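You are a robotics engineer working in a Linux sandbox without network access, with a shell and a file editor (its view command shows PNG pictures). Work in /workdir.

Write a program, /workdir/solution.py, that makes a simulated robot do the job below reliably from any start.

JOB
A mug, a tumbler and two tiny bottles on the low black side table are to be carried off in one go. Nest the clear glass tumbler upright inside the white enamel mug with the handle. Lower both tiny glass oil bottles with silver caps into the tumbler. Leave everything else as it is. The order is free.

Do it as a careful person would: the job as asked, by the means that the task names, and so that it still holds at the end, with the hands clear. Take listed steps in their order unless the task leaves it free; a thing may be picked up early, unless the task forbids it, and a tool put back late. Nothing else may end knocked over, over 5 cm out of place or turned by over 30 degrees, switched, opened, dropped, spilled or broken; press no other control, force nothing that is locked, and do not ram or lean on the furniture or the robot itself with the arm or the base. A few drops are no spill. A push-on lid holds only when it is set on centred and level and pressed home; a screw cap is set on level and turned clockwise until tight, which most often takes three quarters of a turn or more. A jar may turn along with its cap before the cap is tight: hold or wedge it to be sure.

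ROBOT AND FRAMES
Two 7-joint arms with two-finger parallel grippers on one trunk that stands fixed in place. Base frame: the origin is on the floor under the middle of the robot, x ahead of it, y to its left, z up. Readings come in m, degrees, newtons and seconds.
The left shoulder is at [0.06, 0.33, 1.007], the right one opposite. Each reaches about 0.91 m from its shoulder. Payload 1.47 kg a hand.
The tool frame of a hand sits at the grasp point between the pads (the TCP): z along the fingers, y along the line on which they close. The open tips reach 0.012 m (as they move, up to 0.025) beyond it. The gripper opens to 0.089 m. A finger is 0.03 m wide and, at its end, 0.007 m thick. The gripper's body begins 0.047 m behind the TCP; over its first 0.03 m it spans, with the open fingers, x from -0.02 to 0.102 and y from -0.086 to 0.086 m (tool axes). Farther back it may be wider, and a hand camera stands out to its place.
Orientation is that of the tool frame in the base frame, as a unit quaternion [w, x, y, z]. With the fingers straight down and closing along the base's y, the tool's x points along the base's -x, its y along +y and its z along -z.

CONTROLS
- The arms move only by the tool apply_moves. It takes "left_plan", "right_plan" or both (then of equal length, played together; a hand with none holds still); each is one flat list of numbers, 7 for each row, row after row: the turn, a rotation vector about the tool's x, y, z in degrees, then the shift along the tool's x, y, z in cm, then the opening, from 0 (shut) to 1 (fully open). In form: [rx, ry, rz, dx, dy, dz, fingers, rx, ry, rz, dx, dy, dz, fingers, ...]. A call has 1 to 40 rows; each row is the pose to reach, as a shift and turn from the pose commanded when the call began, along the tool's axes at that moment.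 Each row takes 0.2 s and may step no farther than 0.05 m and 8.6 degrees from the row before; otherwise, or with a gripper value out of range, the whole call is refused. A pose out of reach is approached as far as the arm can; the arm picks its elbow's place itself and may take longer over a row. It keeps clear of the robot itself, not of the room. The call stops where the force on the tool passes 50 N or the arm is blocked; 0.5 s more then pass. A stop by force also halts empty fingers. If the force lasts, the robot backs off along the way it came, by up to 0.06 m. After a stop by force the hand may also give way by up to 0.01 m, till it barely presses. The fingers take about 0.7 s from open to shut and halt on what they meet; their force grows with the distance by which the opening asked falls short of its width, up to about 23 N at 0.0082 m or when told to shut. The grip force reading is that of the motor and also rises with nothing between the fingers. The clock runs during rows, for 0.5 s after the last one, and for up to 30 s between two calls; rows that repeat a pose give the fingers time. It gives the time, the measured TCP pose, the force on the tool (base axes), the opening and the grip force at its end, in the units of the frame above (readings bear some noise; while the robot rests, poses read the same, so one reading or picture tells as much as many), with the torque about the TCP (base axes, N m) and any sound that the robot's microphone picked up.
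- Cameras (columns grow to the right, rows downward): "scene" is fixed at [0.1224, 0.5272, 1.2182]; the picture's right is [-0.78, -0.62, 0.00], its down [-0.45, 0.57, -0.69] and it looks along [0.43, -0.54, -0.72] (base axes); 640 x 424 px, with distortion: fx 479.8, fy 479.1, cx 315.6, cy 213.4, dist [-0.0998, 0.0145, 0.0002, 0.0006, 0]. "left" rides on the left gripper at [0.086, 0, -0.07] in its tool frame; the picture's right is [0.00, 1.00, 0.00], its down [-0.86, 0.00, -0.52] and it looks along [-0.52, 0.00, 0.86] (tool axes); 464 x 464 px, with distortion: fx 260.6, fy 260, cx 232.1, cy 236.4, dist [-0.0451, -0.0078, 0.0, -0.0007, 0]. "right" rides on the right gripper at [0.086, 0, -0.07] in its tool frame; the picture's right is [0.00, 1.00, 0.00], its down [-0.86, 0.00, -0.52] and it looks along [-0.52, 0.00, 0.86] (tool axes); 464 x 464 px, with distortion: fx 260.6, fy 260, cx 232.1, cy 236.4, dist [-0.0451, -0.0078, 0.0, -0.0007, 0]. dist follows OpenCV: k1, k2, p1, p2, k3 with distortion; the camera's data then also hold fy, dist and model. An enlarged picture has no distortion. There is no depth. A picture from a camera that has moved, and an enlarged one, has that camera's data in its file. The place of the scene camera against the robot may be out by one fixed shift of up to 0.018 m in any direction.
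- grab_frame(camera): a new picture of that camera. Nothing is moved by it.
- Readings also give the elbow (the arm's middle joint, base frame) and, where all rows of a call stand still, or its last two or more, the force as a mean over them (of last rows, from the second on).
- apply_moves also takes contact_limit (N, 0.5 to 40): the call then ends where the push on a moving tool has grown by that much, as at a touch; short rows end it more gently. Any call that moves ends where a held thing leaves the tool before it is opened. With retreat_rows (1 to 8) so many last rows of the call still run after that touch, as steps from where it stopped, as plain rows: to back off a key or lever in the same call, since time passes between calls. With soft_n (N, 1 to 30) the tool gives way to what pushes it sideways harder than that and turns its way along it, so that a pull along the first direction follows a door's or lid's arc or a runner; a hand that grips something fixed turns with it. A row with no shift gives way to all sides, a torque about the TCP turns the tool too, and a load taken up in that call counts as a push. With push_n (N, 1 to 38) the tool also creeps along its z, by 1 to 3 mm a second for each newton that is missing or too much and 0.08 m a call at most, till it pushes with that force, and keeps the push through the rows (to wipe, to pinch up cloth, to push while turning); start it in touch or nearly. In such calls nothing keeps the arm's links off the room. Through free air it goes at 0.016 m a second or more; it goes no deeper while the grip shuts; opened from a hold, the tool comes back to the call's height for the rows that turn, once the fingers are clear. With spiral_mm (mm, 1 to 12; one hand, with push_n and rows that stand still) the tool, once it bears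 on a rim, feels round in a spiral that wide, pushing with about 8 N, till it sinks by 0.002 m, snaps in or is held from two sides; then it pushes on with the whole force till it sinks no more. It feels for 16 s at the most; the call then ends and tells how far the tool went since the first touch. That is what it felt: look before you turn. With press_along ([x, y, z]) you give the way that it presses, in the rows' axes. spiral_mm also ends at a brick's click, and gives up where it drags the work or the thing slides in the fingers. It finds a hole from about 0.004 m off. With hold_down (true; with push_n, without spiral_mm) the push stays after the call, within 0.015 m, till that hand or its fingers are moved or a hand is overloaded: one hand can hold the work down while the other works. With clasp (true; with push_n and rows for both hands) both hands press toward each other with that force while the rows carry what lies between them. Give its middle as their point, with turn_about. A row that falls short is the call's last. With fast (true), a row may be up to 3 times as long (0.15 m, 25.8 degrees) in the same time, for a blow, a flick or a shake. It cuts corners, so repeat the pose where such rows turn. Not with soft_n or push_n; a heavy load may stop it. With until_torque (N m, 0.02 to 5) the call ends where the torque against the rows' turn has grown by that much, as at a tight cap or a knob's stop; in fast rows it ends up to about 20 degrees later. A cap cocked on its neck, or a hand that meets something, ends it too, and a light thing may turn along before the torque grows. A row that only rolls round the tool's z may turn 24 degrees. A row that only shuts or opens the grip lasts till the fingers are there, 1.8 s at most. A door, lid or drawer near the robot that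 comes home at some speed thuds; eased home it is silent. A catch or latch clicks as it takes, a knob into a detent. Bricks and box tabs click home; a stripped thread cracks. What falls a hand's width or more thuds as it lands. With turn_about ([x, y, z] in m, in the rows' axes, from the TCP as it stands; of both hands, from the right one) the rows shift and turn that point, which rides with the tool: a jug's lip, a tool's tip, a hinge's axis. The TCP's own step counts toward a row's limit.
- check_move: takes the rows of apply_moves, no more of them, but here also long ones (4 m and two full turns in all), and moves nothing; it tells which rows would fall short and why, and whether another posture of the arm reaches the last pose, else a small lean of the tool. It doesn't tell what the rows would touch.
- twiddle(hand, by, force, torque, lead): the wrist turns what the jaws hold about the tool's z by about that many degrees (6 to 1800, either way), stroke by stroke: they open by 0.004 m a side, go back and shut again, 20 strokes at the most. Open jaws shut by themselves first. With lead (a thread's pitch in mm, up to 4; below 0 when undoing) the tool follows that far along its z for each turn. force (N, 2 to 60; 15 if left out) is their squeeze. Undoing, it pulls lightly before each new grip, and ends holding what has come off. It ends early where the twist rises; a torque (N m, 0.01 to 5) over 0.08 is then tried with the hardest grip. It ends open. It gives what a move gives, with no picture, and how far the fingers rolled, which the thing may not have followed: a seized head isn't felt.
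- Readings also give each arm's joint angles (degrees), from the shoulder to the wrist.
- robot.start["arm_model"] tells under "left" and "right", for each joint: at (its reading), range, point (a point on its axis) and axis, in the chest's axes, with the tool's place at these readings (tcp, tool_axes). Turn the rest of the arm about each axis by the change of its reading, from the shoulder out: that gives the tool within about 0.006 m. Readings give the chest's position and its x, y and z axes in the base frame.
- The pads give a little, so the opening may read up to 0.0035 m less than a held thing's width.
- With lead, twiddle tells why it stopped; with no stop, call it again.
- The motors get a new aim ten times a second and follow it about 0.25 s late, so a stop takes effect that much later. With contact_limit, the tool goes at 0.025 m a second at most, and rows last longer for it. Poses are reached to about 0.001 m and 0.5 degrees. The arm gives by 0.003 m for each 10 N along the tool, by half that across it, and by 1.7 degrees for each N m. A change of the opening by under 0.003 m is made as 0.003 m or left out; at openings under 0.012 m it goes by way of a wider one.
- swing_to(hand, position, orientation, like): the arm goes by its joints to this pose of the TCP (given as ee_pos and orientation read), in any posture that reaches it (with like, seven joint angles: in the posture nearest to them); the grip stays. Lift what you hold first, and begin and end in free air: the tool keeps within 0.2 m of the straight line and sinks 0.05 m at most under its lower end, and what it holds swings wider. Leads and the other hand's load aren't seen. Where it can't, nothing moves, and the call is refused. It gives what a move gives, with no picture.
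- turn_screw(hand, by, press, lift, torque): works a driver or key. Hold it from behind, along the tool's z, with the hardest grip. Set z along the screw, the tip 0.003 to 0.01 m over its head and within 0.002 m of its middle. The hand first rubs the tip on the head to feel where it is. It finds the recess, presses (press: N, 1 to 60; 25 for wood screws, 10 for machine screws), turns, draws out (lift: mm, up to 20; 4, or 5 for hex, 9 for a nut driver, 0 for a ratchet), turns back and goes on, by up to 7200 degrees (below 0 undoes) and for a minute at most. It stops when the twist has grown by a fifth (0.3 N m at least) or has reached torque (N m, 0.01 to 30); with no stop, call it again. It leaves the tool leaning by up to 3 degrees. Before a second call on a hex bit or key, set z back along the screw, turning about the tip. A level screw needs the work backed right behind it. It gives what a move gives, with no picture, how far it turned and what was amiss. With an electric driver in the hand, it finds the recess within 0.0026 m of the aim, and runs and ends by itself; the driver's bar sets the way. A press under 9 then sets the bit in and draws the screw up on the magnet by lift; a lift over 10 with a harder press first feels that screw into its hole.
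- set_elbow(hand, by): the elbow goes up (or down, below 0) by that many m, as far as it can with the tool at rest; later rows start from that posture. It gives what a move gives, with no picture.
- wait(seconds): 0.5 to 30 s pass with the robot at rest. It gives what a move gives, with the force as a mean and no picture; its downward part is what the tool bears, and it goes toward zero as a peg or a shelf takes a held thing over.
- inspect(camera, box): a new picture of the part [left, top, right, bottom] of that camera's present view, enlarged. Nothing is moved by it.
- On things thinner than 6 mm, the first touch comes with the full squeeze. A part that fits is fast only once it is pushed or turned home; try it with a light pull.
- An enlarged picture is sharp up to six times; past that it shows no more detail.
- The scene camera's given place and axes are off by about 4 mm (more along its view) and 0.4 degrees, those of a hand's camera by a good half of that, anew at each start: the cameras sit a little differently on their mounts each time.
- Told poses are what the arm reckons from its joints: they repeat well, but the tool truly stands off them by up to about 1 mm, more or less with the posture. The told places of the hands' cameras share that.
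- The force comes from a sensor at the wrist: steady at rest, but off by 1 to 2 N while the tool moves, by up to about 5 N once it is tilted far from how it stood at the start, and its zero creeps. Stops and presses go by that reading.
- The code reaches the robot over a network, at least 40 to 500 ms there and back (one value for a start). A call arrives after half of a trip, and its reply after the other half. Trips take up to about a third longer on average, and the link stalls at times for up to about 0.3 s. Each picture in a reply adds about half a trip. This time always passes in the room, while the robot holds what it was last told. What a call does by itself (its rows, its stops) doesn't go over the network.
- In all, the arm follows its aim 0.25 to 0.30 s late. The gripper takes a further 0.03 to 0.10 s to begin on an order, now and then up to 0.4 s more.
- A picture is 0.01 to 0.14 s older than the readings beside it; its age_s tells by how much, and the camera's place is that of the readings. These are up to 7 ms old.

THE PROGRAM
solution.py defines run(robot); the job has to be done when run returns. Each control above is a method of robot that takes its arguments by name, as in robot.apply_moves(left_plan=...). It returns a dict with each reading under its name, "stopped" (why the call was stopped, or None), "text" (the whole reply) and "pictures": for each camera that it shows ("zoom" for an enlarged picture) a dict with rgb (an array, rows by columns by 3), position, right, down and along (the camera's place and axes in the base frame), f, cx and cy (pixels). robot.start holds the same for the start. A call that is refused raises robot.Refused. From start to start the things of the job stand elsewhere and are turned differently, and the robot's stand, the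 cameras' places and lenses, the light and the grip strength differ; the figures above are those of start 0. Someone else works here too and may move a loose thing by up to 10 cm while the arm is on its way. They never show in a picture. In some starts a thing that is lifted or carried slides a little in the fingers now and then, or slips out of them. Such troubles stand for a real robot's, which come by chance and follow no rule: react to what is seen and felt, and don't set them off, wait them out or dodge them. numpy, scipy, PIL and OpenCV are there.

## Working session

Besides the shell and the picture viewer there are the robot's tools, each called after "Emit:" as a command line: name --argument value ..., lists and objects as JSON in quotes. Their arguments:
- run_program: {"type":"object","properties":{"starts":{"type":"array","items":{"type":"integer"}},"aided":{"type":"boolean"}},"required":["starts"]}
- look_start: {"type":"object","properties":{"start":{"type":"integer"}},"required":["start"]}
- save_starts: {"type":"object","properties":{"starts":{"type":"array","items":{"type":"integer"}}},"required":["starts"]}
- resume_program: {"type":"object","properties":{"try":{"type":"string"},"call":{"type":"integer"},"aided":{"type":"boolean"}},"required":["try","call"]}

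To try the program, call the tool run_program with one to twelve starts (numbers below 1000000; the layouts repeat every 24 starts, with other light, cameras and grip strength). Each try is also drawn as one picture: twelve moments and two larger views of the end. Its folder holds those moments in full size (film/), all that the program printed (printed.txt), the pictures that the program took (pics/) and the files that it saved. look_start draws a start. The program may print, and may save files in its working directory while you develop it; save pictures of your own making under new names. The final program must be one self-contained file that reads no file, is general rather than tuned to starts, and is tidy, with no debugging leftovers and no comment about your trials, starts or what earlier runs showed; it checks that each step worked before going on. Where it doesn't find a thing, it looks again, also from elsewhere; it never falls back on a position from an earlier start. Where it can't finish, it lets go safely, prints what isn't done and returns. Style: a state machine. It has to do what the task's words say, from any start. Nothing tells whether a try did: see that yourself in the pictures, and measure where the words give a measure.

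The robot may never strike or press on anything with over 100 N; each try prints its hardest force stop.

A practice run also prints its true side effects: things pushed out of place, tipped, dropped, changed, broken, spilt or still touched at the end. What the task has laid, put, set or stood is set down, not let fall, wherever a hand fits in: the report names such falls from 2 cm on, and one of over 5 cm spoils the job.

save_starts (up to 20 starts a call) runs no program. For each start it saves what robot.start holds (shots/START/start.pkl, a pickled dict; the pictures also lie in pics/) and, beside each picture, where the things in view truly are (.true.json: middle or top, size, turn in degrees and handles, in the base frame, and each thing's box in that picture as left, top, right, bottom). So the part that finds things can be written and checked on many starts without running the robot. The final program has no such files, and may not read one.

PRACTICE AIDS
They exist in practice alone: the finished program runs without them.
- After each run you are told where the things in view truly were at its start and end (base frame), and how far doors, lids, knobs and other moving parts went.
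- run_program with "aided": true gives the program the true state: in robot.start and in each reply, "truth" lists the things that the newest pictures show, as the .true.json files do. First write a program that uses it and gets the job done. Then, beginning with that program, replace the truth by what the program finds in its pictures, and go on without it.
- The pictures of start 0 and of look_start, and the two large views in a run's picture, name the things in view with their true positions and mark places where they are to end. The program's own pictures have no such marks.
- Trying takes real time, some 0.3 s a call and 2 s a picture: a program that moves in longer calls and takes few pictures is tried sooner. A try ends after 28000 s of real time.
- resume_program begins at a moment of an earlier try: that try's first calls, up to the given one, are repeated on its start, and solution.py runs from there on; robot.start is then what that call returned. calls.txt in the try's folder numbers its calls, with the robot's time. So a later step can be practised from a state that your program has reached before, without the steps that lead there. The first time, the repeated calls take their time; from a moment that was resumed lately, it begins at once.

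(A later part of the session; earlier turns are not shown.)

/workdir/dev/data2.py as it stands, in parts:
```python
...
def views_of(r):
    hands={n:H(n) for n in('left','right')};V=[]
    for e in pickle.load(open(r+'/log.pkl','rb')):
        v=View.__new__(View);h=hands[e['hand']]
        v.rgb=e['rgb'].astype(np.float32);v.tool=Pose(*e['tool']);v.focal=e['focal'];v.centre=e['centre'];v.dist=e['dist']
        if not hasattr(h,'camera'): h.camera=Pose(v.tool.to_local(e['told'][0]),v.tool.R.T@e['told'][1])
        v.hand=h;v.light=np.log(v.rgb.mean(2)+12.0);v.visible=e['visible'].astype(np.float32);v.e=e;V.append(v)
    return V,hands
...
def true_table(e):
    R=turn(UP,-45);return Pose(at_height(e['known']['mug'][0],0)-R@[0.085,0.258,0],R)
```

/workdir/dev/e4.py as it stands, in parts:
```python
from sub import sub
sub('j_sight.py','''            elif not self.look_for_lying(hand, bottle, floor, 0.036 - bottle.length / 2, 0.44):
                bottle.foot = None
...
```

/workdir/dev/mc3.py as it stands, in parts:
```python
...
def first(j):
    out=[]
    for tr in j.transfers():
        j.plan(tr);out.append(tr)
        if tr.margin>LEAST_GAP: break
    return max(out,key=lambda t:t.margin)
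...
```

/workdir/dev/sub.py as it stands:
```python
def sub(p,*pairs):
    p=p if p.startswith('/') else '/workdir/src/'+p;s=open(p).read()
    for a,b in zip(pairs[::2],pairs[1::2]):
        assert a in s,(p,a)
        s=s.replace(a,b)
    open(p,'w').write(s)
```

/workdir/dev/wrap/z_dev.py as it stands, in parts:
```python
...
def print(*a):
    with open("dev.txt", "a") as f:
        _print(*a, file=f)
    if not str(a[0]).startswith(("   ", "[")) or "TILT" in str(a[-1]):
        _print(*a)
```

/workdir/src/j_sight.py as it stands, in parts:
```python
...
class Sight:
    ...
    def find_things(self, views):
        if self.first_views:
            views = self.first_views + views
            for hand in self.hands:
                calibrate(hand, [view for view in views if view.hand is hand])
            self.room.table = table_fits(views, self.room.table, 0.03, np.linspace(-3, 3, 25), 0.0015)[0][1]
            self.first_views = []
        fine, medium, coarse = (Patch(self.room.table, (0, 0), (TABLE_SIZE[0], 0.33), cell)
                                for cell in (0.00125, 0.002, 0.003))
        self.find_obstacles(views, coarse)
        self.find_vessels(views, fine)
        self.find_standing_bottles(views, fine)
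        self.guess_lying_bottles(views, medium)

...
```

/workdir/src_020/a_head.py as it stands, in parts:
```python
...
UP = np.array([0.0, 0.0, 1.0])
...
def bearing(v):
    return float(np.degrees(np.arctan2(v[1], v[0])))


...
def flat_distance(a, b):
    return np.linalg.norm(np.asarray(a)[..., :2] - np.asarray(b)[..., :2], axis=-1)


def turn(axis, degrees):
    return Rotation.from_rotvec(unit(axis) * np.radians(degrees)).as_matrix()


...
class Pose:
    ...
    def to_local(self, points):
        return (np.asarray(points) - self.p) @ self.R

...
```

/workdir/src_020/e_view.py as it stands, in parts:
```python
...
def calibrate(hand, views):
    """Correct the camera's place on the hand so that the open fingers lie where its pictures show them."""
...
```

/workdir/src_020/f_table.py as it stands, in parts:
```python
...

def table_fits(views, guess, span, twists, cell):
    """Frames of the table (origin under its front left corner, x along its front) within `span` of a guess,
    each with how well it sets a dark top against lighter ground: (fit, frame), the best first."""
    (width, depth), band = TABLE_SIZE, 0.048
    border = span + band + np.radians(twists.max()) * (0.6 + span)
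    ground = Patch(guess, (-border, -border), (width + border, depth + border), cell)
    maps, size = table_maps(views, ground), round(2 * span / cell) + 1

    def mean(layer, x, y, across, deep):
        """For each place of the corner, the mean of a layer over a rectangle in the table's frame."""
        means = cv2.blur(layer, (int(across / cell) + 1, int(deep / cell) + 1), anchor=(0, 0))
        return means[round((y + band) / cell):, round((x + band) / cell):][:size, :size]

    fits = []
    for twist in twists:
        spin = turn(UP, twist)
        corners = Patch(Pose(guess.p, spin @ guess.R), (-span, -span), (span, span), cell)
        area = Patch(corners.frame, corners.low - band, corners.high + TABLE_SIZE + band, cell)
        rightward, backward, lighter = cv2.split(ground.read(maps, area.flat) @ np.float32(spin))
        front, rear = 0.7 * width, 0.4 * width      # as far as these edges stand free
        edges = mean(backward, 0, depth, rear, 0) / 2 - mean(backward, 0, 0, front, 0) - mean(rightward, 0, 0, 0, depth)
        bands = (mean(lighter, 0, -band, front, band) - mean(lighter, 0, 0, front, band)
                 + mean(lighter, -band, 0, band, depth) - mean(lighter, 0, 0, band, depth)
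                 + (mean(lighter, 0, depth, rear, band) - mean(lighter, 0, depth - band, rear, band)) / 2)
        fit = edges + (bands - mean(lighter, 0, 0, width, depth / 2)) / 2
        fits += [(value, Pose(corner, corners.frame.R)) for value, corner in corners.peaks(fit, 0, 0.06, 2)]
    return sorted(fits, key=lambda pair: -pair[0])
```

```bash
cd /workdir; cat src/k_job*
```

```text
# ---------------------------------------------------------------- the job

ROOMY = 0.007           # a margin beyond which no better plan is looked for
SQUEEZE = 0.009         # asked under a thing's width for the full grip
TWISTS = (0, 13, 6.5, -6.5)
DEEPEST_TIPS = 0.0566   # how far the shut fingers fit into the tumbler; opened, they fit less far
OFF_MIDDLE = 0.017      # where a bottle stands in the tumbler
SKEWS = (0, 10, 20, 90, 30, 80, 40, 70, 50, 60)
MOST_SETBACKS = 14
MOST_CHOICES = 40
# Points on the table (x, y) that each hand looks at, and from which side (degrees from straight out).
SURVEY = {"left": ((0.30, 0.15, -100), (0.14, 0.14, 0), (0.20, 0.22, 100)),
          "right": ((0.35, 0.10, -100), (0.47, 0.10, 0), (0.42, 0.18, 100))}


@dataclass
class Transfer:
    """What is to be picked up, how it may be gripped and where it may go."""
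    thing: Thing
    grasps: list            # tool poses
    width: float            # of the part that is gripped
    opening: float          # of the fingers while they close in and draw back
    carry_height: float     # of the thing's foot
    aims: object            # tool axes -> [(place for the thing's foot, merit of that place)]
    finish: object          # the state that sets it down
    into: tuple = ()        # what it goes into, and what else is in there
    likings: object = 0.0   # added to the merits of the grasps
    # Filled in by planning:
    margin: float = -np.inf  # the least room that the plan leaves
    hand: Hand = None
    posture: np.ndarray = None
    grasp: Pose = None
    way: list = None        # from the lifted grasp to over the aim


@dataclass
class Load:
    """What a hand holds, its foot in the tool's frame and the opening on it."""
    thing: Thing
    offset: np.ndarray
    opening: float


class Job:
    """The state machine. Each state is a method that returns the next state, or None at the end."""

    def __init__(self, robot):
        readings = dict(robot.start)
        self.hands = [Hand(name, robot, readings) for name in ("left", "right")]
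        self.things = the_things()
        self.mug, self.tumbler, self.tall, self.short = self.things[:4]
        self.room = Room(None, self.things)
        self.planner = Planner(self.room)
        self.sight = Sight(self.hands, self.room)
        self.transfer = None
        self.resting = set()
        self.setbacks = self.choices = 0

    def run(self):
        state = self.orient
        while state:
            try:
                state = state()
            except Trouble as trouble:
                print(f"{state.__name__}: {trouble}")
                self.setbacks += 1
                state = self.recover if self.setbacks < MOST_SETBACKS else self.give_up

    @property
    def hand(self):
        """The hand that does the present transfer."""
        return self.transfer.hand

    # ------------------------------------------------------------ states: looking and choosing

    def orient(self):
        views = []
        for hand in self.hands:
            hand.move(Pose(at_height(hand.pose.p, 0.96), hand.pose.R))
            views.append(hand.wide_view())
            rolled = hand.joints
            rolled[6] -= np.copysign(np.radians((160, 110, 60)[self.setbacks % 3]), rolled[6])
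            hand.swing(rolled)
            views.append(hand.wide_view())
        self.sight.find_table(views)
        return self.survey

    def survey(self):
        views = []
        for hand in self.hands[::-1]:
            self.use(hand)
            hand.set_fingers(FULL_OPEN)
            for x, y, side in SURVEY[hand.name][::1 if hand.joints[6] < 0 else -1]:
                self.go_to_viewpoint(hand, self.room.on_table(x, y), side + (0, 0, 35, -35)[self.setbacks % 4])
                views.append(hand.wide_view())
        self.sight.find_things(views)
        return self.check if self.sight.nested() else self.choose

    def choose(self):
        """Take up the first transfer that leaves enough room, else the one that leaves the most."""
        self.choices += 1
        if self.choices > MOST_CHOICES:
            return self.give_up
        planned = []
        for transfer in self.transfers():
            planned.append(self.plan(transfer))
            if transfer.margin > LEAST_GAP:
                break
        if not planned:
            return self.check
        best = max(planned, key=lambda transfer: transfer.margin)
        if best.hand is None:
            raise Trouble(f"no hand can take the {best.thing.name} to where it belongs")
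        self.transfer = best
        return self.approach

    def check(self):
        """The two rims show apart from aside; the bottles in the tumbler show from straight above."""
        hand = self.go_to_look(self.tumbler.top, slant=33)
        self.confirm(hand, self.mug)
        if not self.sight.confirm(hand, self.tumbler):
            self.tumbler.foot = None
            raise Trouble("the tumbler is not seen in the mug")
        self.sight.look_into(self.go_to_look(self.tumbler.top))
        return self.search if self.waiting() else self.leave

    def search(self):
        """Look from close above at each place where a missing bottle may lie."""
        while self.sight.guesses:
            bottle, place = self.sight.guesses.pop(0)
            if bottle.foot is None and self.room.space(place, self.sight.bottles) > 0:
                self.sight.look_for_lying(self.go_to_look(place), bottle, place)
        if all(bottle.foot is None for bottle in self.waiting()):
            raise Trouble(f"the {self.waiting()[0].name} is not seen")
        return self.choose

    def leave(self):
        for hand in self.hands:
            self.rest(hand)
        print("The tumbler is nested in the mug and both bottles are in the tumbler.")
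        return None

    # ------------------------------------------------------------ states: one transfer

    def approach(self):
        transfer, hand, thing = self.transfer, self.hand, self.transfer.thing
        self.use(hand)
        self.swing(hand, transfer.posture)
        hand.asked = transfer.opening
        hand.move(transfer.grasp.backed(LOOK_BACK))
        foot, axis = thing.foot, thing.axis
        self.confirm(hand, thing)
        if flat_distance(thing.foot, foot) > 0.005 or thing.axis @ axis < 0.985:
            return self.choose
        transfer.grasp = transfer.grasp.shifted(thing.foot - foot)
        return self.grip

    def grip(self):
        transfer, hand, thing = self.transfer, self.hand, self.transfer.thing
        hand.settle(transfer.grasp.backed(LOOK_BACK - 0.01))
        if hand.feel(transfer.grasp, 0.005, 4.0):
            raise Trouble(f"the fingers met something on their way to the {thing.name}")
        hand.settle(transfer.grasp)
        hand.set_fingers(transfer.width - SQUEEZE)
        widest = transfer.opening - 0.007 if thing.lying else transfer.width + 0.002
        if not transfer.width - 0.0045 < hand.opening < widest:
            raise Trouble(f"the fingers did not close on the {thing.name} as they should")
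        hand.load = Load(thing, hand.pose.to_local(thing.foot), hand.opening)
        hand.move(Pose(at_height(transfer.grasp.p, transfer.way[0].p[2]), transfer.grasp.R), 0.012)
        return self.carry

    def carry(self):
        transfer, hand = self.transfer, self.hand
        hand.travel(transfer.way[1:])
        hand.move(transfer.way[-1])
        return transfer.finish if self.aim_confirmed() else self.seek

    def seek(self):
        """The mug is not where it was: look for it from here, then from where the load was taken."""
        transfer, hand = self.transfer, self.hand
        self.setbacks += 1
        for way in (transfer.way[-1:], transfer.way[::-1]):
            hand.travel(way)
            if self.setbacks < MOST_SETBACKS and self.sight.find_mug_again(hand):
                joints = self.planner.postures(hand, way[-1].p[None], way[-1].R[None], hand_spheres(0.0),
                                               swivel=transfer.posture[2])[0][0]
                onward = self.route(hand, transfer, way[-1], joints, hand.load.offset)[0]
                if onward:
                    hand.travel(onward)
                    transfer.way = transfer.way[:len(transfer.way) + 1 - len(way)] + onward
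                    if self.aim_confirmed():
                        return transfer.finish
                    break
        raise Trouble("the mug is not where it was")

    def seat(self):
        """Neither the tumbler nor the mug is quite round, so the tumbler sinks deepest at some turns only."""
        hand, foot = self.hand, self.mug.foot + NESTED_FOOT * UP
        seats, loose = [self.placing(foot, twist) for twist in TWISTS], (WEDGE + 0.005) * UP
        hand.settle(seats[0].shifted((self.mug.mark[1] - NESTED_FOOT + 0.004) * UP))
        free = hand.weigh()
        if hand.feel(seats[0].shifted(loose), 0.003, 4.0):
            raise Trouble("the tumbler does not go into the mug")

        def sink(seat):
            hand.settle(seat.shifted(loose))
            hand.creep(seat.p[2] + 0.004, free)
            return hand.pose.p[2] - seat.p[2]

        heights = []
        for seat in seats:
            heights.append(sink(seat))
            if heights[-1] < 0.007:
                break
            hand.move(seat.shifted(loose))
            for _ in range(10):     # the mug may cling to the tumbler for a moment
                if hand.weigh() > free - LIGHT_TOUCH / 2:
                    break
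        else:
            sink(seats[np.argmin(heights)])
        hand.follow(poses_between(hand.pose, hand.pose.shifted(-0.010 * UP), 0.001, 2), contact_limit=5.0)
        self.let_go(FULL_OPEN)
        self.confirm(hand, self.tumbler)
        self.confirm(hand, self.mug)
        return self.choose

    def stand(self):
        self.set_down()
        self.confirm(self.hand, self.transfer.thing)
        return self.choose

    def lower(self):
        transfer, hand = self.transfer, self.hand
        floor = self.placing(transfer.aims(hand.pose.R)[0][0])
        deepest = self.tumbler.top[2] - DEEPEST_TIPS + 0.6 * transfer.width + tip_reach(hand.opening)
        hand.settle(Pose(at_height(floor.p, hand.pose.p[2]), floor.R))
        if not hand.feel(Pose(at_height(floor.p, max(floor.p[2] + 0.006, deepest)), floor.R), 0.003, 3.0):
            hand.creep(max(floor.p[2] - 0.005, deepest), hand.weigh())
        self.let_go(transfer.width + 0.005)
        hand.asked = FULL_OPEN
        hand.move(hand.pose.backed(0.05))
        return self.check

    # ------------------------------------------------------------ states: after a setback

    def recover(self):
        if self.room.table is None:
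            return self.orient
        self.clear_hand()
        return self.survey

    def give_up(self):
        try:
            self.clear_hand()
            for hand in self.hands if self.room.table else ():
                self.rest(hand)
        except Trouble as trouble:
            print(f"give_up: {trouble}")
        undone = ["nesting the tumbler in the mug"] * (not self.sight.nested())
        undone += [f"lowering the {bottle.name} into the tumbler" for bottle in self.waiting()]
        print("Not done:", "; ".join(undone) or "the last check")
        return None

    def clear_hand(self):
        """Break off the transfer: put back what is held, open the fingers and draw back."""
        if self.transfer is None:
            return
        transfer, hand = self.transfer, self.hand
        if hand.load:
            hand.move(Pose(at_height(hand.pose.p, transfer.way[0].p[2]), hand.pose.R), 0.005)
            here = np.argmin([flat_distance(pose.p, hand.pose.p) + 0.002 * angle_between(pose.R, hand.pose.R)
                              for pose in transfer.way])
            hand.move(transfer.way[here])
            hand.travel(transfer.way[here::-1])
            self.set_down()
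        elif hand.asked < transfer.width + 0.001:
            hand.set_fingers(transfer.opening)
            hand.move(hand.pose.backed(LOOK_BACK), 0.01)
        self.transfer = None

    # ------------------------------------------------------------ what is where

    def waiting(self):
        """The bottles that are not in the tumbler yet."""
        return [bottle for bottle in (self.tall, self.short) if not bottle.within(self.tumbler, 0.035)]

    def confirm(self, hand, thing):
        if not self.sight.confirm(hand, thing):
            raise Trouble(f"the {thing.name} is not where it was")

    def aim_confirmed(self):
        """Whether the vessels that the load goes into are where they were."""
        return all(self.sight.confirm(self.hand, vessel) for vessel in (self.mug, self.tumbler)
                   if vessel in self.transfer.into)

    def nearest_hand(self, point):
        return min(self.hands, key=lambda hand: flat_distance(hand.arm.shoulder, point))

    # ------------------------------------------------------------ the transfers

    def transfers(self):
        """The transfers that would take the job further, the most welcome first."""
        if not self.sight.nested():
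            yield self.nesting()
            return
        for bottle in sorted(self.waiting(), key=lambda bottle: bottle.lying):
            if bottle.foot is not None:
                yield self.lowering(bottle)
                spots = self.free_spots(bottle)
                for skew in SKEWS if bottle.lying else (0,):
                    yield self.fetching(bottle, spots, skew)

    def nesting(self):
        """The transfer of the tumbler, taken by its outside, into the mug."""
        slants = list(itertools.product(range(0, 360, 10), (0, -12, 12)))
        grasps = [Pose(self.tumbler.top - 0.023 * UP, tool_axes(*slant)).backed(tip_reach(0.079)) for slant in slants]
        return Transfer(self.tumbler, grasps, 0.080, FULL_OPEN, self.mug.top[2] + 0.014,
                        lambda R: [(self.mug.foot + NESTED_FOOT * UP, 0.0)], self.seat, (self.mug,),
                        np.array([-0.003 * bool(tilt) for _, tilt in slants]))

    def fetching(self, bottle, spots, skew):
        """The transfer of a bottle, taken by its body with slanted fingers, to a free spot.
        A lying one is taken `skew` degrees off square, which asks for a wider opening."""
        if bottle.lying:
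            yaws = bearing(bottle.axis) + np.add.outer([skew, -skew], [0, 180]).ravel()
            grasps = [Pose(bottle.foot + (0.003 + 0.013 * np.sin(np.radians(tilt))) * UP, tool_axes(yaw, tilt))
                      .backed(tip_reach(0.024)) for yaw in yaws for tilt in range(0, 56, 11)]
        else:
            grasps = [Pose(bottle.foot + bottle.body_grip * UP, tool_axes(yaw, tilt)).backed(tip_reach(0.024) - 0.008)
                      for yaw in range(0, 360, 5) for tilt in (35, 45, 55)]
        opening = heading(skew) @ [0.024, bottle.length, 0] + 0.009
        return Transfer(bottle, grasps, 0.024, opening, TABLE_TOP + 0.012, lambda R: spots, self.stand)

    def lowering(self, bottle):
        """The transfer of a bottle, taken from above, to one side of the tumbler, clear of the other bottle."""
        if bottle.lying:
            yaws = bearing(bottle.axis) + np.array([0, 180])
            tips, width, off_middle = 0.006, 0.024, 0.026 - bottle.length / 2
        else:
            yaws = np.arange(0, 360, 15)
            tips, width, off_middle = bottle.cap_grip, 0.016, OFF_MIDDLE
        other = self.tall if bottle is self.short else self.short
        side = 1 if bottle is self.short else -1
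        second = other not in self.waiting()

        def astray(yaw):
            """By how many degrees a tool at this yaw misses the side that the other bottle leaves free."""
            free = bearing(side * (self.tumbler.foot - other.foot)) if second else yaw
            return np.abs((yaw - free + 180) % 360 - 180)

        def aims(R):
            yaw = bearing(R[:, 0])
            return [(self.tumbler.foot + GLASS_FLOOR * UP + side * off_middle * heading(yaw), -6e-4 * astray(yaw))]

        tcp = bottle.foot + (tips + tip_reach(width)) * UP
        grasps = [Pose(tcp - 0.4 * side * off_middle * heading(yaw), tool_axes(yaw)) for yaw in yaws]
        return Transfer(bottle, grasps, width, 0.034, self.tumbler.top[2] + 0.012, aims, self.lower,
                        (self.tumbler, self.mug) + (other,) * second, -6e-4 * np.maximum(astray(yaws) - 75, 0))

    def free_spots(self, bottle):
        """Bare places on the table that the hand which reaches the tumbler can reach from above."""
        spots = np.array([self.room.on_table(x, y) for x in np.arange(0.05, 0.5, 0.025)
                          for y in np.arange(0.055, 0.2, 0.025)])
        space = np.minimum(self.sight.bare_around(spots), self.room.space(spots, self.things) - 0.015)
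        spots, space = spots[space > 0.025], space[space > 0.025]
        hand = self.nearest_hand(self.tumbler.foot)
        poses = [Pose(spot + 0.047 * UP, tool_axes(yaw)) for spot in spots for yaw in range(0, 360, 30)]
        merit = self.planner.approaches(hand, poses, hand_spheres(0.034), (bottle,))[0].reshape(len(spots), -1).max(1)
        liking = merit + 0.2 * np.minimum(space, 0.05) + 0.1 * np.minimum(self.room.from_edge(spots), 0.1)
        return [(spots[k], liking[k]) for k in np.flatnonzero(merit > ROOMY + 0.004)]

    def route(self, hand, transfer, start, joints, offset):
        """The level way from the lifted pose to over the best aim, and the least margin on it."""
        thing = transfer.thing
        finals, wishes = [], []
        for spin in range(-SPINS, SPINS + 1, 15):
            R = turn(UP, spin) @ start.R
            for foot, wish in transfer.aims(R):
                finals.append(Pose(foot - R @ offset, R))
                wishes.append(wish)
        merits = wishes + self.planner.approaches(hand, finals, hand_spheres(transfer.opening),
                                                  (thing, *transfer.into), joints[2])[0]
        possible = np.flatnonzero(merits > -np.inf)
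        if not len(possible):
            return None, -np.inf
        goals = [Pose(at_height(finals[k].p, start.p[2]), finals[k].R) for k in possible]
        held = Pose(thing.foot - start.R @ offset, start.R).to_local(thing.sphere_centres())
        shape = np.vstack([hand_spheres(transfer.width), np.column_stack([held, np.full(len(held), HELD_SPHERE)])])
        return self.planner.level_way(hand, start, joints, goals, merits[possible], shape, Load(thing, offset, transfer.width))

    def plan(self, transfer):
        """Settle on the hand and the grasp that leave the most room over the whole transfer."""
        thing, options = transfer.thing, []
        for hand, swivel in itertools.product(self.hands, (0.0, 0.4, -0.4, 0.75, -0.75)):
            merit, joints = self.planner.approaches(hand, transfer.grasps, hand_spheres(transfer.opening),
                                                    (thing,), swivel)
            liking = transfer.likings - 0.0005 * np.abs(joints - hand.joints).max(1) - 0.004 * abs(swivel)
            options += [(merit[k] + liking[k], merit[k], hand, transfer.grasps[k], joints[k])
                        for k in np.argsort(-merit - liking)[:3] if merit[k] > -np.inf]
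        for _, merit, hand, grasp, joints in sorted(options, key=lambda option: -option[0]):
            if merit > transfer.margin + 0.002:
                lifted = grasp.shifted((transfer.carry_height - thing.foot[2]) * UP)
                there, reached = hand.arm.solve(lifted.p[None], lifted.R[None], joints[None], held=2)
                if reached[0]:
                    way, margin = self.route(hand, transfer, lifted, there[0], grasp.to_local(thing.foot))
                    if min(merit, margin) > transfer.margin:
                        transfer.margin, transfer.way = min(merit, margin), [lifted, *way]
                        transfer.hand, transfer.grasp, transfer.posture = hand, grasp, joints
            if transfer.margin > ROOMY:
                break
        return transfer

    # ------------------------------------------------------------ moving the empty hand

    def swing(self, hand, joints):
        other = self.hands[hand is self.hands[0]]
        shape = hand_spheres(hand.opening)
        if self.planner.gaps(hand, hand.joints[None], shape)[0] < SWING_GAP:
            ends, gap = self.planner.ways_out(hand, hand.joints[None], shape)
            if gap[0] > -np.inf:
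                hand.move(hand.arm.pose(ends[0]))
        way = self.planner.swing_way(hand, joints, other)
        if way is None:
            raise Trouble(f"no clear way for the {hand.name} arm")
        self.resting.discard(hand)
        for goal in way:
            start = hand.joints
            if np.abs(goal - start).max() > 0.02:
                pieces = int(np.abs(goal - start)[:6].max() / np.radians(60)) + 1
                for k in range(1, pieces + 1):
                    hand.swing(start + (goal - start) * k / pieces)

    def swing_to_best(self, hand, poses, wishes):
        p, R = np.array([pose.p for pose in poses]), np.array([pose.R for pose in poses])
        joints, gap = self.planner.postures(hand, p, R, hand_spheres(FULL_OPEN))
        merit = np.where(gap > SWING_GAP, np.minimum(gap, 2 * SWING_GAP) + wishes, -np.inf)
        if not np.isfinite(merit.max()):
            raise Trouble(f"the {hand.name} hand finds no free pose")
        self.swing(hand, joints[merit.argmax()])

    def rest(self, hand):
        if hand not in self.resting:
            wish = 0 if hand.name == "left" else -30
            yaws = wish + np.arange(-45, 46, 15)
            poses = [Pose(at_height(hand.arm.shoulder + 0.31 * heading(yaw), 0.95), tool_axes(yaw)) for yaw in yaws]
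            self.swing_to_best(hand, poses, -1e-5 * np.abs(yaws - wish))
            self.resting.add(hand)

    def use(self, hand):
        """Get the other hand out of the way."""
        self.rest(self.hands[hand is self.hands[0]])

    def go_to_viewpoint(self, hand, target, side):
        """Look down on a point, with the camera turned by about `side` from straight out."""
        poses, wishes = [], []
        for off, tilt, distance in itertools.product(range(-60, 61, 15), (10, 20, 30, 40, 50), (0.38, 0.44, 0.5)):
            R = tool_axes(bearing(target - hand.arm.shoulder) + side + off, tilt)
            poses.append(Pose(target - R @ (hand.camera.p + distance * hand.camera.R[:, 2]), R))
            wishes.append(-2e-4 * (abs(off) + abs(tilt - 25)) - 0.1 * distance)
        self.swing_to_best(hand, poses, np.array(wishes))

    def go_to_look(self, target, slant=0):
        """Bring the nearer hand's camera close over a point, `slant` degrees aside. Returns that hand."""
        hand = self.nearest_hand(target)
        self.use(hand)
        poses, wishes = [], []
        for yaw, tilt, distance in itertools.product(range(0, 360, 15), range(0, 35 - slant, 15), (0.2, 0.3, 0.4)):
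            R = tool_axes(yaw, tilt)
            eye = target - distance * tool_axes(yaw, -slant)[:, 2]
            poses.append(Pose(eye - R @ hand.camera.p, R))
            wishes.append(-1e-4 * angle_between(R, hand.pose.R) - 0.3 * distance)
        self.swing_to_best(hand, poses, np.array(wishes))
        return hand

    # ------------------------------------------------------------ setting down

    def placing(self, foot, twist=0.0):
        """The tool's pose that brings the load's foot to this place, with the load upright."""
        grasp, hand = self.transfer.grasp, self.hand
        R = turn(UP, bearing((hand.pose.R @ grasp.R.T)[:, 0]) + twist) @ grasp.R
        return Pose(foot - R @ hand.load.offset, R)

    def set_down(self):
        """Stand the load on the table right under the hand."""
        hand = self.hand
        down = self.placing(at_height(hand.pose.to_base(hand.load.offset), TABLE_TOP))
        if not (hand.feel(down.shifted(0.004 * UP), 0.003, 4.0) or hand.creep(down.p[2] - 0.006, hand.weigh())):
            print(f"the {hand.load.thing.name} is let go without a touch")
        self.let_go(self.transfer.opening)

    def let_go(self, opening):
        hand = self.hand
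        hand.load.thing.foot = hand.pose.to_base(hand.load.offset)
        hand.load = None
        hand.set_fingers(opening)
        hand.move(hand.pose.backed(LOOK_BACK), 0.01)


def run(robot):
    Job(robot).run()
```

```bash
cd /workdir/dev; cat build.py sub.py fake.py wrap/z_dev.py v18.py v20.py
```

```text
import glob,sys,os
files={os.path.basename(f):f for f in glob.glob('/workdir/src/*.py')}
for extra in sys.argv[1:]:
    files[os.path.basename(extra)]=extra
s=''.join(open(files[k]).read() for k in sorted(files))
open('/workdir/solution.py','w').write(s)
print(len(s.splitlines()),'lines')
def sub(p,*pairs):
    p=p if p.startswith('/') else '/workdir/src/'+p;s=open(p).read()
    for a,b in zip(pairs[::2],pairs[1::2]):
        assert a in s,(p,a)
        s=s.replace(a,b)
    open(p,'w').write(s)
"""kinematic fake robot for dry runs of the planner"""
import sys,time
from lib import *
load_src(globals())
class Fake:
    class Refused(Exception): pass
    def __init__(s,n):
        s.start=start(n);s.n=n;s.st=dict(s.start);s.truth=truth(n)
        ch=Pose(np.array(s.st['chest position']),np.array(s.st['chest axes']).T)
        s.arm={h:Arm(s.st['arm_model'][h],ch) for h in('left','right')};s.log=[];s.t=0
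    def put(s,h,q):
        P=s.arm[h].pose(q);s.st[h+'_ee_pos']=P.p.tolist();s.st[h+'_orientation']=np.roll(Rot.from_matrix(P.R).as_quat(),1).tolist();s.st[h+'_joint angles']=np.degrees(q).tolist();s.st['stopped']=None
    def swing_to(s,hand,position,orientation,like):
        s.put(hand,np.radians(like));s.log.append('s');return dict(s.st)
    def apply_moves(s,left_plan=None,right_plan=None,contact_limit=None):
        h='left' if left_plan else 'right';rows=np.reshape(left_plan or right_plan,(-1,7))
        q=np.radians(s.st[h+'_joint angles']);P=s.arm[h].pose(q)
        assert len(rows)<=40
        pr=np.zeros(7)
        for r in rows:
            assert np.linalg.norm(r[3:6]-pr[3:6])<5 and (Rot.from_rotvec(r[:3],degrees=True).inv()*Rot.from_rotvec(pr[:3],degrees=True)).magnitude()*57.3<8.6
            pr=r
            q,ok=s.arm[h].solve(P.to_base(r[3:6]/100)[None],(P.R@Rot.from_rotvec(r[:3],degrees=True).as_matrix())[None],q[None]);q=q[0]
            if not ok[0]: print('   SHORT',h)
        s.put(h,q);o=rows[-1,6]*FULL_OPEN
        s.st[h+'_opening']=o+0.008 if min(abs(o-w+SQUEEZE) for w in(0.08,0.024,0.016))<1e-4 else o
        s.st[h+'_mean force']=[0,0,0]
        s.log.append('m');return dict(s.st)
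    def grab_frame(s,camera): s.log.append('G');return dict(s.st)
    def inspect(s,camera,box): s.log.append('Z');return dict(s.st,pictures={'zoom':s.start['pictures'][camera]})
def _true(self):
    k={}
    for t in self.hands[0].robot.truth:
        n=t['name']
        if n=='small oil bottle': n='tall bottle' if max(t['size'])>0.03 else 'short bottle'
        if n=='enamel mug': k['mug']=at_height(t['centre'],0.45)-0.016*heading(t['yaw'])
        else: k[n]=at_height(t['centre'],0.45)
    return k
def _table(self,views):
    R=turn(UP,-45);self.room.table=Pose(at_height(_true(self)['mug'],0)-R@[0.085,0.258,0],R)
def _things(self,views):
    k=_true(self);k.update(tube=self.room.on_table(0.35,0.098),massager=self.room.on_table(0.496,0.213))
    k.update({n:self.room.on_table(*p) for n,p in MOVED.items()})
    for t in self.room.things:
        if t.foot is None: t.foot=k[t.name]
def _confirm(self,hand,thing):
    if thing.name.endswith('bottle') and thing.foot[2]<0.455: thing.foot[2]=0.45
    if thing.name=='tumbler' and thing.foot[2]>0.455: thing.foot[2]=0.471
    return True
MOVED={}
Sight.find_table,Sight.find_things,Sight.confirm=_table,_things,_confirm
Sight.look_into=lambda *a:[]
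Sight.bare_around=lambda self,spots:flat_distance(spots,self.room.on_table(0.127,0.118))-0.04
_choose=Job.choose
def choose(j):
    r=_choose(j)
    if r.__name__=='approach': print('  plan',j.transfer.thing.name,j.transfer.finish.__name__,j.hand.name,round(j.transfer.margin,4),round(bearing(j.transfer.grasp.R[:,0])+45),round(np.degrees(np.arccos(-j.transfer.grasp.R[2,2]))),np.degrees(j.transfer.posture).round().astype(int))
    return r
Job.choose=choose
Job.recover=lambda self:None
if __name__=='__main__':
  for n in map(int,sys.argv[1:]):
    t=time.time();f=Fake(n);print('=== start',n);j=Job(f);j.run()
    print(''.join(f.log),round(time.time()-t,1))


# ---- development only
import pickle
KNOWN, LOG, NOW = {}, [], {}


def _absorb(readings):
    for t in readings.get("truth", []):
        n = t["name"]
        if n == "small oil bottle":
            n = "tall bottle" if max(t["size"]) > 0.03 else "short bottle"
        n = {"enamel mug": "mug", "hand cream tube": "tube", "wire head massager": "massager"}.get(n, n)
        if "foot_top_z" in t and n in ("mug", "tumbler", "tall bottle", "short bottle", "tube", "massager"):
            c = np.array([*t["centre"][:2], t["foot_top_z"][0]])
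            if n == "mug":
                c = c - 0.016 * heading(t["yaw"])
            KNOWN[n] = (c, t["tilt"], t["yaw"])
    readings["truth"] = []


def _err(thing):
    if thing.foot is None:
        return f"{thing.name} None"
    if thing.name not in KNOWN:
        return f"{thing.name} {thing.foot.round(3)}"
    c, tilt, yaw = KNOWN[thing.name]
    return (f"{thing.name} {(1000 * (thing.foot - c)).round().astype(int)}" + (f" tilt {tilt} yaw {yaw}" if 4 < tilt < 175 else "")
            + (f" LYING {bearing(thing.axis):.0f}" if thing.lying else ""))


def _wrap(cls, name, after=None, before=None):
    f = getattr(cls, name)

    def g(self, *a, **k):
        if before:
            before(self, *a)
        r = None
        try:
            r = f(self, *a, **k)
            return r
        finally:
            if after:
                after(self, r, *a)
    g.__name__ = name
    setattr(cls, name, g)


def _note(v, r, picture, hand):
    _absorb(hand.readings)
    LOG.append(dict(kind=NOW.get("state"), thing=NOW.get("thing"), expected=NOW.get("expected"), hand=hand.name, rgb=v.rgb.astype(np.uint8), tool=(v.tool.p, v.tool.R),
                    told=(v.camera.p, v.camera.R), focal=v.focal, centre=v.centre, dist=v.dist, visible=v.visible > 0, known=dict(KNOWN), clock=hand.readings["clock"], loaded=bool(getattr(hand, "load", None))))


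def _state(name):
    def before(job, *a):
        NOW.update(state=name, thing=None)
    return before


_wrap(View, "__init__", _note)
_wrap(Hand, "call", lambda h, r, *a: _absorb(h.readings))
MOVES = []
_call = Hand.call


def _logged(self, control, **arguments):
    q = self.joints
    r = _call(self, control, **arguments)
    for line in r["text"].splitlines():
        if "leant" in line or "struck" in line or "thud" in line or "sound" in line:
            print("   !!", NOW.get("state"), r["clock"], line, np.degrees(self.joints).round())
    if self.name + "_plan" in arguments or "like" in arguments:
        MOVES.append(dict(hand=self.name, state=NOW.get("state"), q0=q, q1=self.joints, args=arguments, clock=r["clock"], stopped=r["stopped"], load=self.load and self.load.thing.name))
    return r


Hand.call = _logged
for _n in "orient survey choose check search leave approach grip carry seek seat stand lower recover give_up".split():
    _wrap(Job, _n, before=_state(_n))
_wrap(Job, "choose", lambda j, r: r and r.__name__ == "approach" and print(f"[{j.hand.readings['clock']:.0f}] plan", j.transfer.thing.name, j.transfer.finish.__name__, j.hand.name, round(j.transfer.margin, 4),
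      round(bearing(j.transfer.grasp.R[:, 0]) + 45), round(np.degrees(np.arccos(-j.transfer.grasp.R[2, 2]))), np.degrees(j.transfer.posture).round().astype(int)))
_wrap(Job, "let_go", before=lambda j, *a: print("   let go", j.hand.load.thing.name, j.room.table.to_local(j.hand.pose.to_base(j.hand.load.offset)).round(4), "true", j.hand.load.thing.name in KNOWN and j.room.table.to_local(KNOWN[j.hand.load.thing.name][0]).round(4)))
_wrap(Sight, "find_things", lambda s, r, *a: print("   survey", *[_err(t) for t in s.room.things]))
_wrap(Sight, "find_table", lambda s, r, *a: s.room.table and print("   table", s.room.table.p.round(3), round(bearing(s.room.table.R[:, 0]), 1)))
_wrap(Sight, "confirm", lambda s, r, h, t: print("   confirm", r, _err(t), round(NOW["score"], 2)), lambda s, h, t: NOW.update(thing=t.name, expected=t.foot))
_wrap(Sight, "find_mug_again", lambda s, r, h: print("   mug again", r, _err(s.mug)))
_wrap(Sight, "look_for_lying", lambda s, r, h, b, p, *a: print("   lying?", r, s.room.table.to_local(p).round(3), _err(b), round(NOW["score"], 2)), lambda s, h, b, p, *a: NOW.update(thing=b.name, expected=p))
_wrap(Patch, "best_of", lambda s, r, *a: NOW.update(score=r[0]))
_wrap(Sight, "look_into", lambda s, r, h: print("   into", *[_err(t) for t in s.bottles]))
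_wrap(Job, "run", lambda j, r: (pickle.dump(LOG, open("log.pkl", "wb")), pickle.dump(MOVES, open("moves.pkl", "wb"))))
_TR = []
_wrap(Hand, "weigh", lambda h, r, *a: _TR.append(f"{1000 * h.pose.p[2]:.1f}:{r or 0:.1f}"))


def _crept(h, r, *a):
    if NOW["state"] == "seat":
        t, m = KNOWN.get("tumbler"), KNOWN.get("mug")
        print("   creep", r, "tool yaw", round(bearing(h.pose.R[:, 0])), "foot", round(h.pose.to_base(h.load.offset)[2], 4), t and (t[0][2], (1000 * (t[0] - m[0])[:2]).round(1), t[1], t[2], m[2]), *_TR[:1], "..", *_TR[-4:])
    _TR.clear()


_wrap(Hand, "creep", _crept)
_print = print


def print(*a):
    with open("dev.txt", "a") as f:
        _print(*a, file=f)
    if not str(a[0]).startswith(("   ", "[")) or "TILT" in str(a[-1]):
        _print(*a)
from v3 import *
def job(r):
    V,hands=views_of(r)
    views=V[:12]
    T=true_table(V[11].e)
    c=table_fits(V[:6],Pose(np.array([0.3, 0.15, 0.0]), turn(UP, -45)),0.4,np.linspace(-30, 30, 51), 0.004)[0][1]
    for h in hands.values(): calibrate(h,[v for v in views if v.hand is h])
    f=table_fits(views,c,0.03,np.linspace(-3,3,25),0.0015)
    def e(P): return f"{(1000*T.to_local(P.p)[:2]).round()} {bearing(P.R[:,0])+45:.1f}"
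    return f"{r[-12:]} coarse {e(c)} fine {e(f[0][1])} {f[0][0]:.2f}"
if __name__=='__main__':
    with Pool(4) as p: print(*p.map(job,sorted(glob.glob('/workdir/runs/01[6-9]_start*')+glob.glob('/workdir/runs/02[013]_start*'))),sep='\n')
from v3 import *
import data2,lib
src=open('/workdir/src/f_table.py').read()
VAR={'now':[], 'k.1':[('+ 0.05\n            lighter','+ 0.1\n            lighter')],'k.2':[('+ 0.05\n            lighter','+ 0.2\n            lighter')],
 'sq':[('slope /= np.linalg.norm(slope, axis=2, keepdims=True) + 0.05','size = np.linalg.norm(slope, axis=2, keepdims=True); slope *= size / (size ** 2 + 0.06 ** 2)')],
 'sq.1':[('slope /= np.linalg.norm(slope, axis=2, keepdims=True) + 0.05','size = np.linalg.norm(slope, axis=2, keepdims=True); slope *= size / (size ** 2 + 0.1 ** 2)')],
 'sq+b':[('slope /= np.linalg.norm(slope, axis=2, keepdims=True) + 0.05','size = np.linalg.norm(slope, axis=2, keepdims=True); slope *= size / (size ** 2 + 0.06 ** 2)'),('depth / 2)) / 2','depth / 2)) / (2 if cell>0.002 else 10)')],
 'b':[('depth / 2)) / 2','depth / 2)) / (2 if cell>0.002 else 10)')],
}
def job(r):
    V,hands=views_of(r);views=V[:12];T=true_table(V[11].e);out={}
    F={}
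    for k,subs in VAR.items():
        s=src.replace('corners.peaks(fit, 0, 0.06, 2)','corners.peaks(fit, 0, 0.06 if cell>0.002 else 0.008, 2)')
        for a,b in subs:
            assert a in s,a;s=s.replace(a,b)
        g=dict(globals());exec(s,g);F[k]=g['table_fits']
    def e(f,apart):
        best,P=f[0];riv=next(x for x,Q in f if flat_distance(Q.p,P.p)>apart)
        return np.linalg.norm(T.to_local(P.p)[:2])*1000,abs(bearing(P.R[:,0])+45),best,best-riv
    for k in VAR: out[k]=[e(F[k](V[:6],Pose(np.array([0.3, 0.15, 0.0]), turn(UP, -45)),0.4,np.linspace(-12, 12, 21), 0.004),0.06)] if 'b' not in k else [(0,0,0,0)]
    for h in hands.values(): calibrate(h,[v for v in views if v.hand is h])
    for k in VAR: out[k].append(e(F[k](views,Pose(T.p+[0.003,0.002,0],T.R),0.03,np.linspace(-3,3,25),0.0015),0.012))
    return out
if __name__=='__main__':
    rs={r.split('_')[-1]:r for r in sorted(glob.glob('/workdir/runs/01[6-9]_start*')+glob.glob('/workdir/runs/02[013]_start*'))}
    with Pool(4) as p: R=p.map(job,rs.values())
    for k in VAR:
        A=np.array([o[k] for o in R])
        print(f"{k:5}",*[f"| err {np.sort(a[:,0])[-3:].round(1)} ang {a[:,1].max():.1f} best {a[:,2].min():.2f} lead {np.sort(a[:,3])[:3].round(2)}" for a in(A[:,0],A[:,1])])
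```

```bash
cd /workdir/dev; cp -r ../src ../src_023; cat > e.py <<'EOF'
from sub import sub
sub('f_table.py',
'''            slope /= np.linalg.norm(slope, axis=2, keepdims=True) + 0.05
''','''            size = np.linalg.norm(slope, axis=2, keepdims=True)
            slope *= size / (size ** 2 + 0.06 ** 2)
''',
'def table_fits(views, guess, span, twists, cell):','def table_fits(views, guess, span, twists, cell, shade):',
'''    each with how well it sets a dark top against lighter ground: (fit, frame), the best first."""''',
'''    each with how well it sets a dark top against lighter ground: (fit, frame), the best first.
    Sharp edges always count; the darkness of whole areas counts by the weight `shade`."""''',
'fit = edges + (bands - mean(lighter, 0, 0, width, depth / 2)) / 2','fit = edges + shade * (bands - mean(lighter, 0, 0, width, depth / 2))')
sub('j_sight.py','np.linspace(-30, 30, 51), 0.004)','np.linspace(-30, 30, 51), 0.004, 0.5)',
'np.linspace(-3, 3, 25), 0.0015)','np.linspace(-3, 3, 25), 0.0015, 0.1)')
EOF
PYTHONPATH=. python3 e.py
cat > v18.py <<'EOF'
from v3 import *
def job(r):
    V,hands=views_of(r)
    views=V[:12]
    T=true_table(V[11].e)
    cf=table_fits(V[:6],Pose(np.array([0.3, 0.15, 0.0]), turn(UP, -45)),0.4,np.linspace(-30, 30, 51), 0.004,0.5);c=cf[0][1]
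    rival = next(fit for fit, frame in cf if flat_distance(frame.p, c.p) > 0.06)
    for h in hands.values(): calibrate(h,[v for v in views if v.hand is h])
    f=table_fits(views,c,0.03,np.linspace(-3,3,25),0.0015,0.1)
    def e(P): return f"{(1000*T.to_local(P.p)[:2]).round()} {bearing(P.R[:,0])+45:.1f}"
    return f"{r[-12:]} coarse {e(c)} {cf[0][0]:.2f} ratio {cf[0][0]/rival:.2f} fine {e(f[0][1])} {f[0][0]:.2f}"
if __name__=='__main__':
    rs={r.split('_')[-1]:r for r in sorted(glob.glob('/workdir/runs/01[6-9]_start*')+glob.glob('/workdir/runs/02[013]_start*'))}
    with Pool(4) as p: print(*p.map(job,rs.values()),sep='\n')
EOF
time python3 v18.py; cat v3.py data2.py lib.py
```

```text
016_start101 coarse [2. 2.] -0.0 1.09 ratio 1.63 fine [ 2. -1.] -0.0 0.62
016_start105 coarse [7. 2.] -0.0 1.10 ratio 1.76 fine [ 4. -2.] 0.2 0.41
016_start106 coarse [6. 2.] -0.0 1.13 ratio 1.75 fine [ 3. -1.] -0.0 0.72
/017_start99 coarse [ 4. -6.] -0.0 0.81 ratio 1.29 fine [ 3. -0.] -0.0 0.47
019_start120 coarse [5. 2.] -0.0 1.50 ratio 2.08 fine [ 2. -1.] -0.0 0.78
019_start121 coarse [2. 2.] -0.0 1.54 ratio 1.66 fine [2. 1.] -0.0 0.80
019_start126 coarse [5. 2.] -0.0 1.54 ratio 1.81 fine [2. 1.] -0.0 0.74
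018_start127 coarse [5. 6.] -0.0 1.14 ratio 1.62 fine [ 2. -0.] -0.0 0.56
019_start128 coarse [3. 2.] -0.0 1.61 ratio 1.94 fine [ 3. -1.] -0.0 0.79
020_start129 coarse [-4.  9.] -1.2 0.78 ratio 1.51 fine [ 4. -0.] 0.0 0.57
020_start132 coarse [4. 3.] -0.0 1.30 ratio 1.96 fine [ 1. -0.] -0.0 0.74
020_start134 coarse [4. 2.] -0.0 1.09 ratio 1.76 fine [ 3. -1.] -0.0 0.59
020_start135 coarse [2. 2.] -0.0 1.07 ratio 1.88 fine [2. 0.] -0.0 0.59
020_start137 coarse [5. 2.] -0.0 1.33 ratio 1.69 fine [ 2. -1.] -0.0 0.66
020_start138 coarse [ 0. -1.] -0.0 1.31 ratio 1.68 fine [-1.  0.] -0.0 0.61
018_start140 coarse [2. 2.] -0.0 1.19 ratio 2.10 fine [ 2. -1.] -0.0 0.68
021_start144 coarse [-0.  3.] -0.0 1.38 ratio 1.76 fine [-0. -0.] -0.0 0.65
021_start145 coarse [-2.  2.] -0.0 1.23 ratio 1.46 fine [ 1. -1.] -0.0 0.68
021_start147 coarse [4. 2.] -0.0 1.06 ratio 1.83 fine [3. 0.] -0.0 0.55
021_start153 coarse [ 7. 10.] -0.0 0.91 ratio 2.13 fine [ 2. -0.] -0.0 0.56
023_start168 coarse [5. 2.] -0.0 1.43 ratio 1.95 fine [ 2. -3.] -0.0 0.75
023_start169 coarse [-2.  2.] -0.0 1.48 ratio 1.90 fine [ 1. -1.] -0.0 0.83
023_start171 coarse [0. 2.] -0.0 0.92 ratio 1.92 fine [ 2. -3.] 0.5 0.39
023_start173 coarse [2. 2.] -0.0 1.37 ratio 1.62 fine [ 1. -1.] -0.0 0.69
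023_start174 coarse [5. 2.] -0.0 1.15 ratio 1.48 fine [ 2. -1.] -0.0 0.72
023_start176 coarse [ 3. -2.] -0.0 0.98 ratio 1.23 fine [ 1. -2.] -0.0 0.47
023_start177 coarse [3. 2.] -0.0 1.39 ratio 1.73 fine [ 3. -2.] 0.2 0.64
023_start178 coarse [2. 2.] -0.0 1.20 ratio 2.19 fine [ 2. -1.] 0.2 0.68
023_start179 coarse [2. 2.] -0.0 0.96 ratio 1.80 fine [ 2. -1.] 0.2 0.48
023_start186 coarse [ 0. 15.] -0.0 0.82 ratio 1.67 fine [ 2. -0.] -0.0 0.51
from data2 import *
from multiprocessing import Pool
def surveys(V):
    out=[];cur=[]
    for v in V:
        if v.e['kind']=='survey':
            cur.append(v)
            if len(cur)==6: out.append(cur);cur=[]
    return out
def load(r):
    V,hands=views_of(r)
    for h in hands.values(): calibrate(h,[v for v in V[:12] if v.hand is h])
    S=surveys(V);S[0]=V[:6]+S[0]
    return V,S,true_table(V[11].e)
def job(r):
    V,S,T=load(r);out=[]
    patch=Patch(T,(0,0),(0.55,0.33),0.00125)
    for k,views in enumerate(S):
        kn=views[-1].e['known'];mug=kn['mug'][0];tum=kn['tumbler'][0]
        rims=sum(glass_line(v,patch,0.542) for v in views)
        near=flat_distance(patch.flat,tum)<0.02
        ok=(flat_distance(patch.flat,mug)>0.075)
        s,f=patch.best(rims*ok*~near,0.45)
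        ok2=ok&(flat_distance(patch.flat,T.to_base([.496,.213,0]))>0.07)&(flat_distance(patch.flat,T.to_base([.35,.098,0]))>0.06)&(from_boxes(T.to_local(patch.at(0.45)),FURNITURE[1:])>0.03)
        s2,f2=patch.best(rims*ok2*~near,0.45)
        ax=Patch.around(mug,0.004,0.00125)
        n=[ax.best(sum(glass_line(v,ax,z+0.092) for v in views),z)[0] for z in 0.45+NESTED_FEET]
        out.append(f"{r[-8:]} {k} nested {tum[2]>0.46} true {(rims*near*ok).max():.2f} false {s:.2f} {T.to_local(f)[:2].round(2)} false2 {s2:.2f} {T.to_local(f2)[:2].round(2)} | nest {max(n):.2f} {np.argmax(n)}")
    return out
if __name__=='__main__':
    with Pool(4) as p:
        for o in p.map(job,sorted(glob.glob('/workdir/runs/01[678]_start*'))): print('\n'.join(o))
import glob,pickle,numpy as np,cv2,time,sys
from lib import *
load_src(globals(),'j')
RUNS=sorted(glob.glob('/workdir/runs/01[45]_start*'))
class H:
    def __init__(s,name): s.name=name;s.load=None
def views_of(r):
    hands={n:H(n) for n in('left','right')};V=[]
    for e in pickle.load(open(r+'/log.pkl','rb')):
        v=View.__new__(View);h=hands[e['hand']]
        v.rgb=e['rgb'].astype(np.float32);v.tool=Pose(*e['tool']);v.focal=e['focal'];v.centre=e['centre'];v.dist=e['dist']
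        if not hasattr(h,'camera'): h.camera=Pose(v.tool.to_local(e['told'][0]),v.tool.R.T@e['told'][1])
        v.hand=h;v.light=np.log(v.rgb.mean(2)+12.0);v.visible=e['visible'].astype(np.float32);v.e=e;V.append(v)
    return V,hands
def calibrated(r):
    V,hands=views_of(r)
    for h in hands.values(): calibrate(h,[v for v in V[:10] if v.hand is h])
    return V,hands
def true_table(e):
    R=turn(UP,-45);return Pose(at_height(e['known']['mug'][0],0)-R@[0.085,0.258,0],R)
import json,pickle,numpy as np,cv2
from scipy.spatial.transform import Rotation as Rot
S=np.sqrt(.5)
U=np.array([S,-S,0]);V=np.array([S,S,0]);Z=np.array([0,0,1.])
RR=np.stack([U,V,Z],1)
def start(s): return pickle.load(open(f'/workdir/shots/{s}/start.pkl','rb'))
def truth(s):
    th={}
    for c in ['scene','left','right']:
        for t in json.load(open(f'/workdir/shots/{s}/pics/000_{c}.true.json'))['things']:
            th[(t['name'],tuple(t['centre']))]=t
    return list(th.values())
def origin(s):
    m=[t for t in truth(s) if t['name']=='enamel mug'][0]['centre']
    g=0.05*S
    o0=np.array([0.4674,0.2822,0])
    d=np.round((np.array(m)[:2]-[0.456,0.2935])/g)*g
    return o0+[d[0],d[1],0]
def r2b(s,p): return origin(s)+np.asarray(p,float)@RR.T
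def b2r(s,p): return (np.asarray(p,float)-origin(s))@RR
def proj(c,P):
    P=np.asarray(P,float)-c['position']
    x=P@np.array(c['right']);y=P@np.array(c['down']);z=P@np.array(c['along'])
    x=x/z;y=y/z
    if 'dist' in c and c['dist'] is not None:
        k1,k2,p1,p2,k3=c['dist'];r=np.minimum(x*x+y*y,2.5)
        g=1+k1*r+k2*r*r+k3*r**3
        x,y=x*g+2*p1*x*y+p2*(r+2*x*x),y*g+p1*(r+2*y*y)+2*p2*x*y
    return np.stack([c['f']*x+c['cx'],c.get('fy',c['f'])*y+c['cy']],-1)
def ray(c,px):
    K=np.array([[c['f'],0,c['cx']],[0,c.get('fy',c['f']),c['cy']],[0,0,1]])
    p=cv2.undistortPointsIter(np.array(px,float).reshape(-1,1,2),K,np.array(c.get('dist',[0]*5),float),None,None,(3,30,1e-9))[:,0]
    d=p[:,:1]*np.array(c['right'])+p[:,1:]*np.array(c['down'])+np.array(c['along'])
    d/=np.linalg.norm(d,axis=1,keepdims=True)
    return d[0] if np.ndim(px)==1 else d
def onz(c,px,z):
    d=ray(c,px);return c['position']+d*((z-c['position'][2])/d[...,2])[...,None]
def tri(os_,ds):
    A=0;b=0
    for o,d in zip(os_,ds):
        M=np.eye(3)-np.outer(d,d);A=A+M;b=b+M@o
    p=np.linalg.solve(A,b)
    return p,[np.linalg.norm(np.cross(p-o,d)) for o,d in zip(os_,ds)]
def loadpic(p):
    c=json.load(open(p[:-4]+'.json'))
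    for k in ['position','right','down','along']: c[k]=np.array(c[k])
    c['rgb']=cv2.imread(p)[...,::-1].copy();return c
def gam(im,g=0.6): return (255*(im/255.)**g).astype(np.uint8)
import glob
def load_src(g,upto='zz'):
    for f in sorted(glob.glob('/workdir/src/*.py')):
        if f.split('/')[-1][0]<=upto: exec(compile(open(f).read(),f,'exec'),g)
real	0m33.386s
user	1m1.780s
sys	0m3.441s
```

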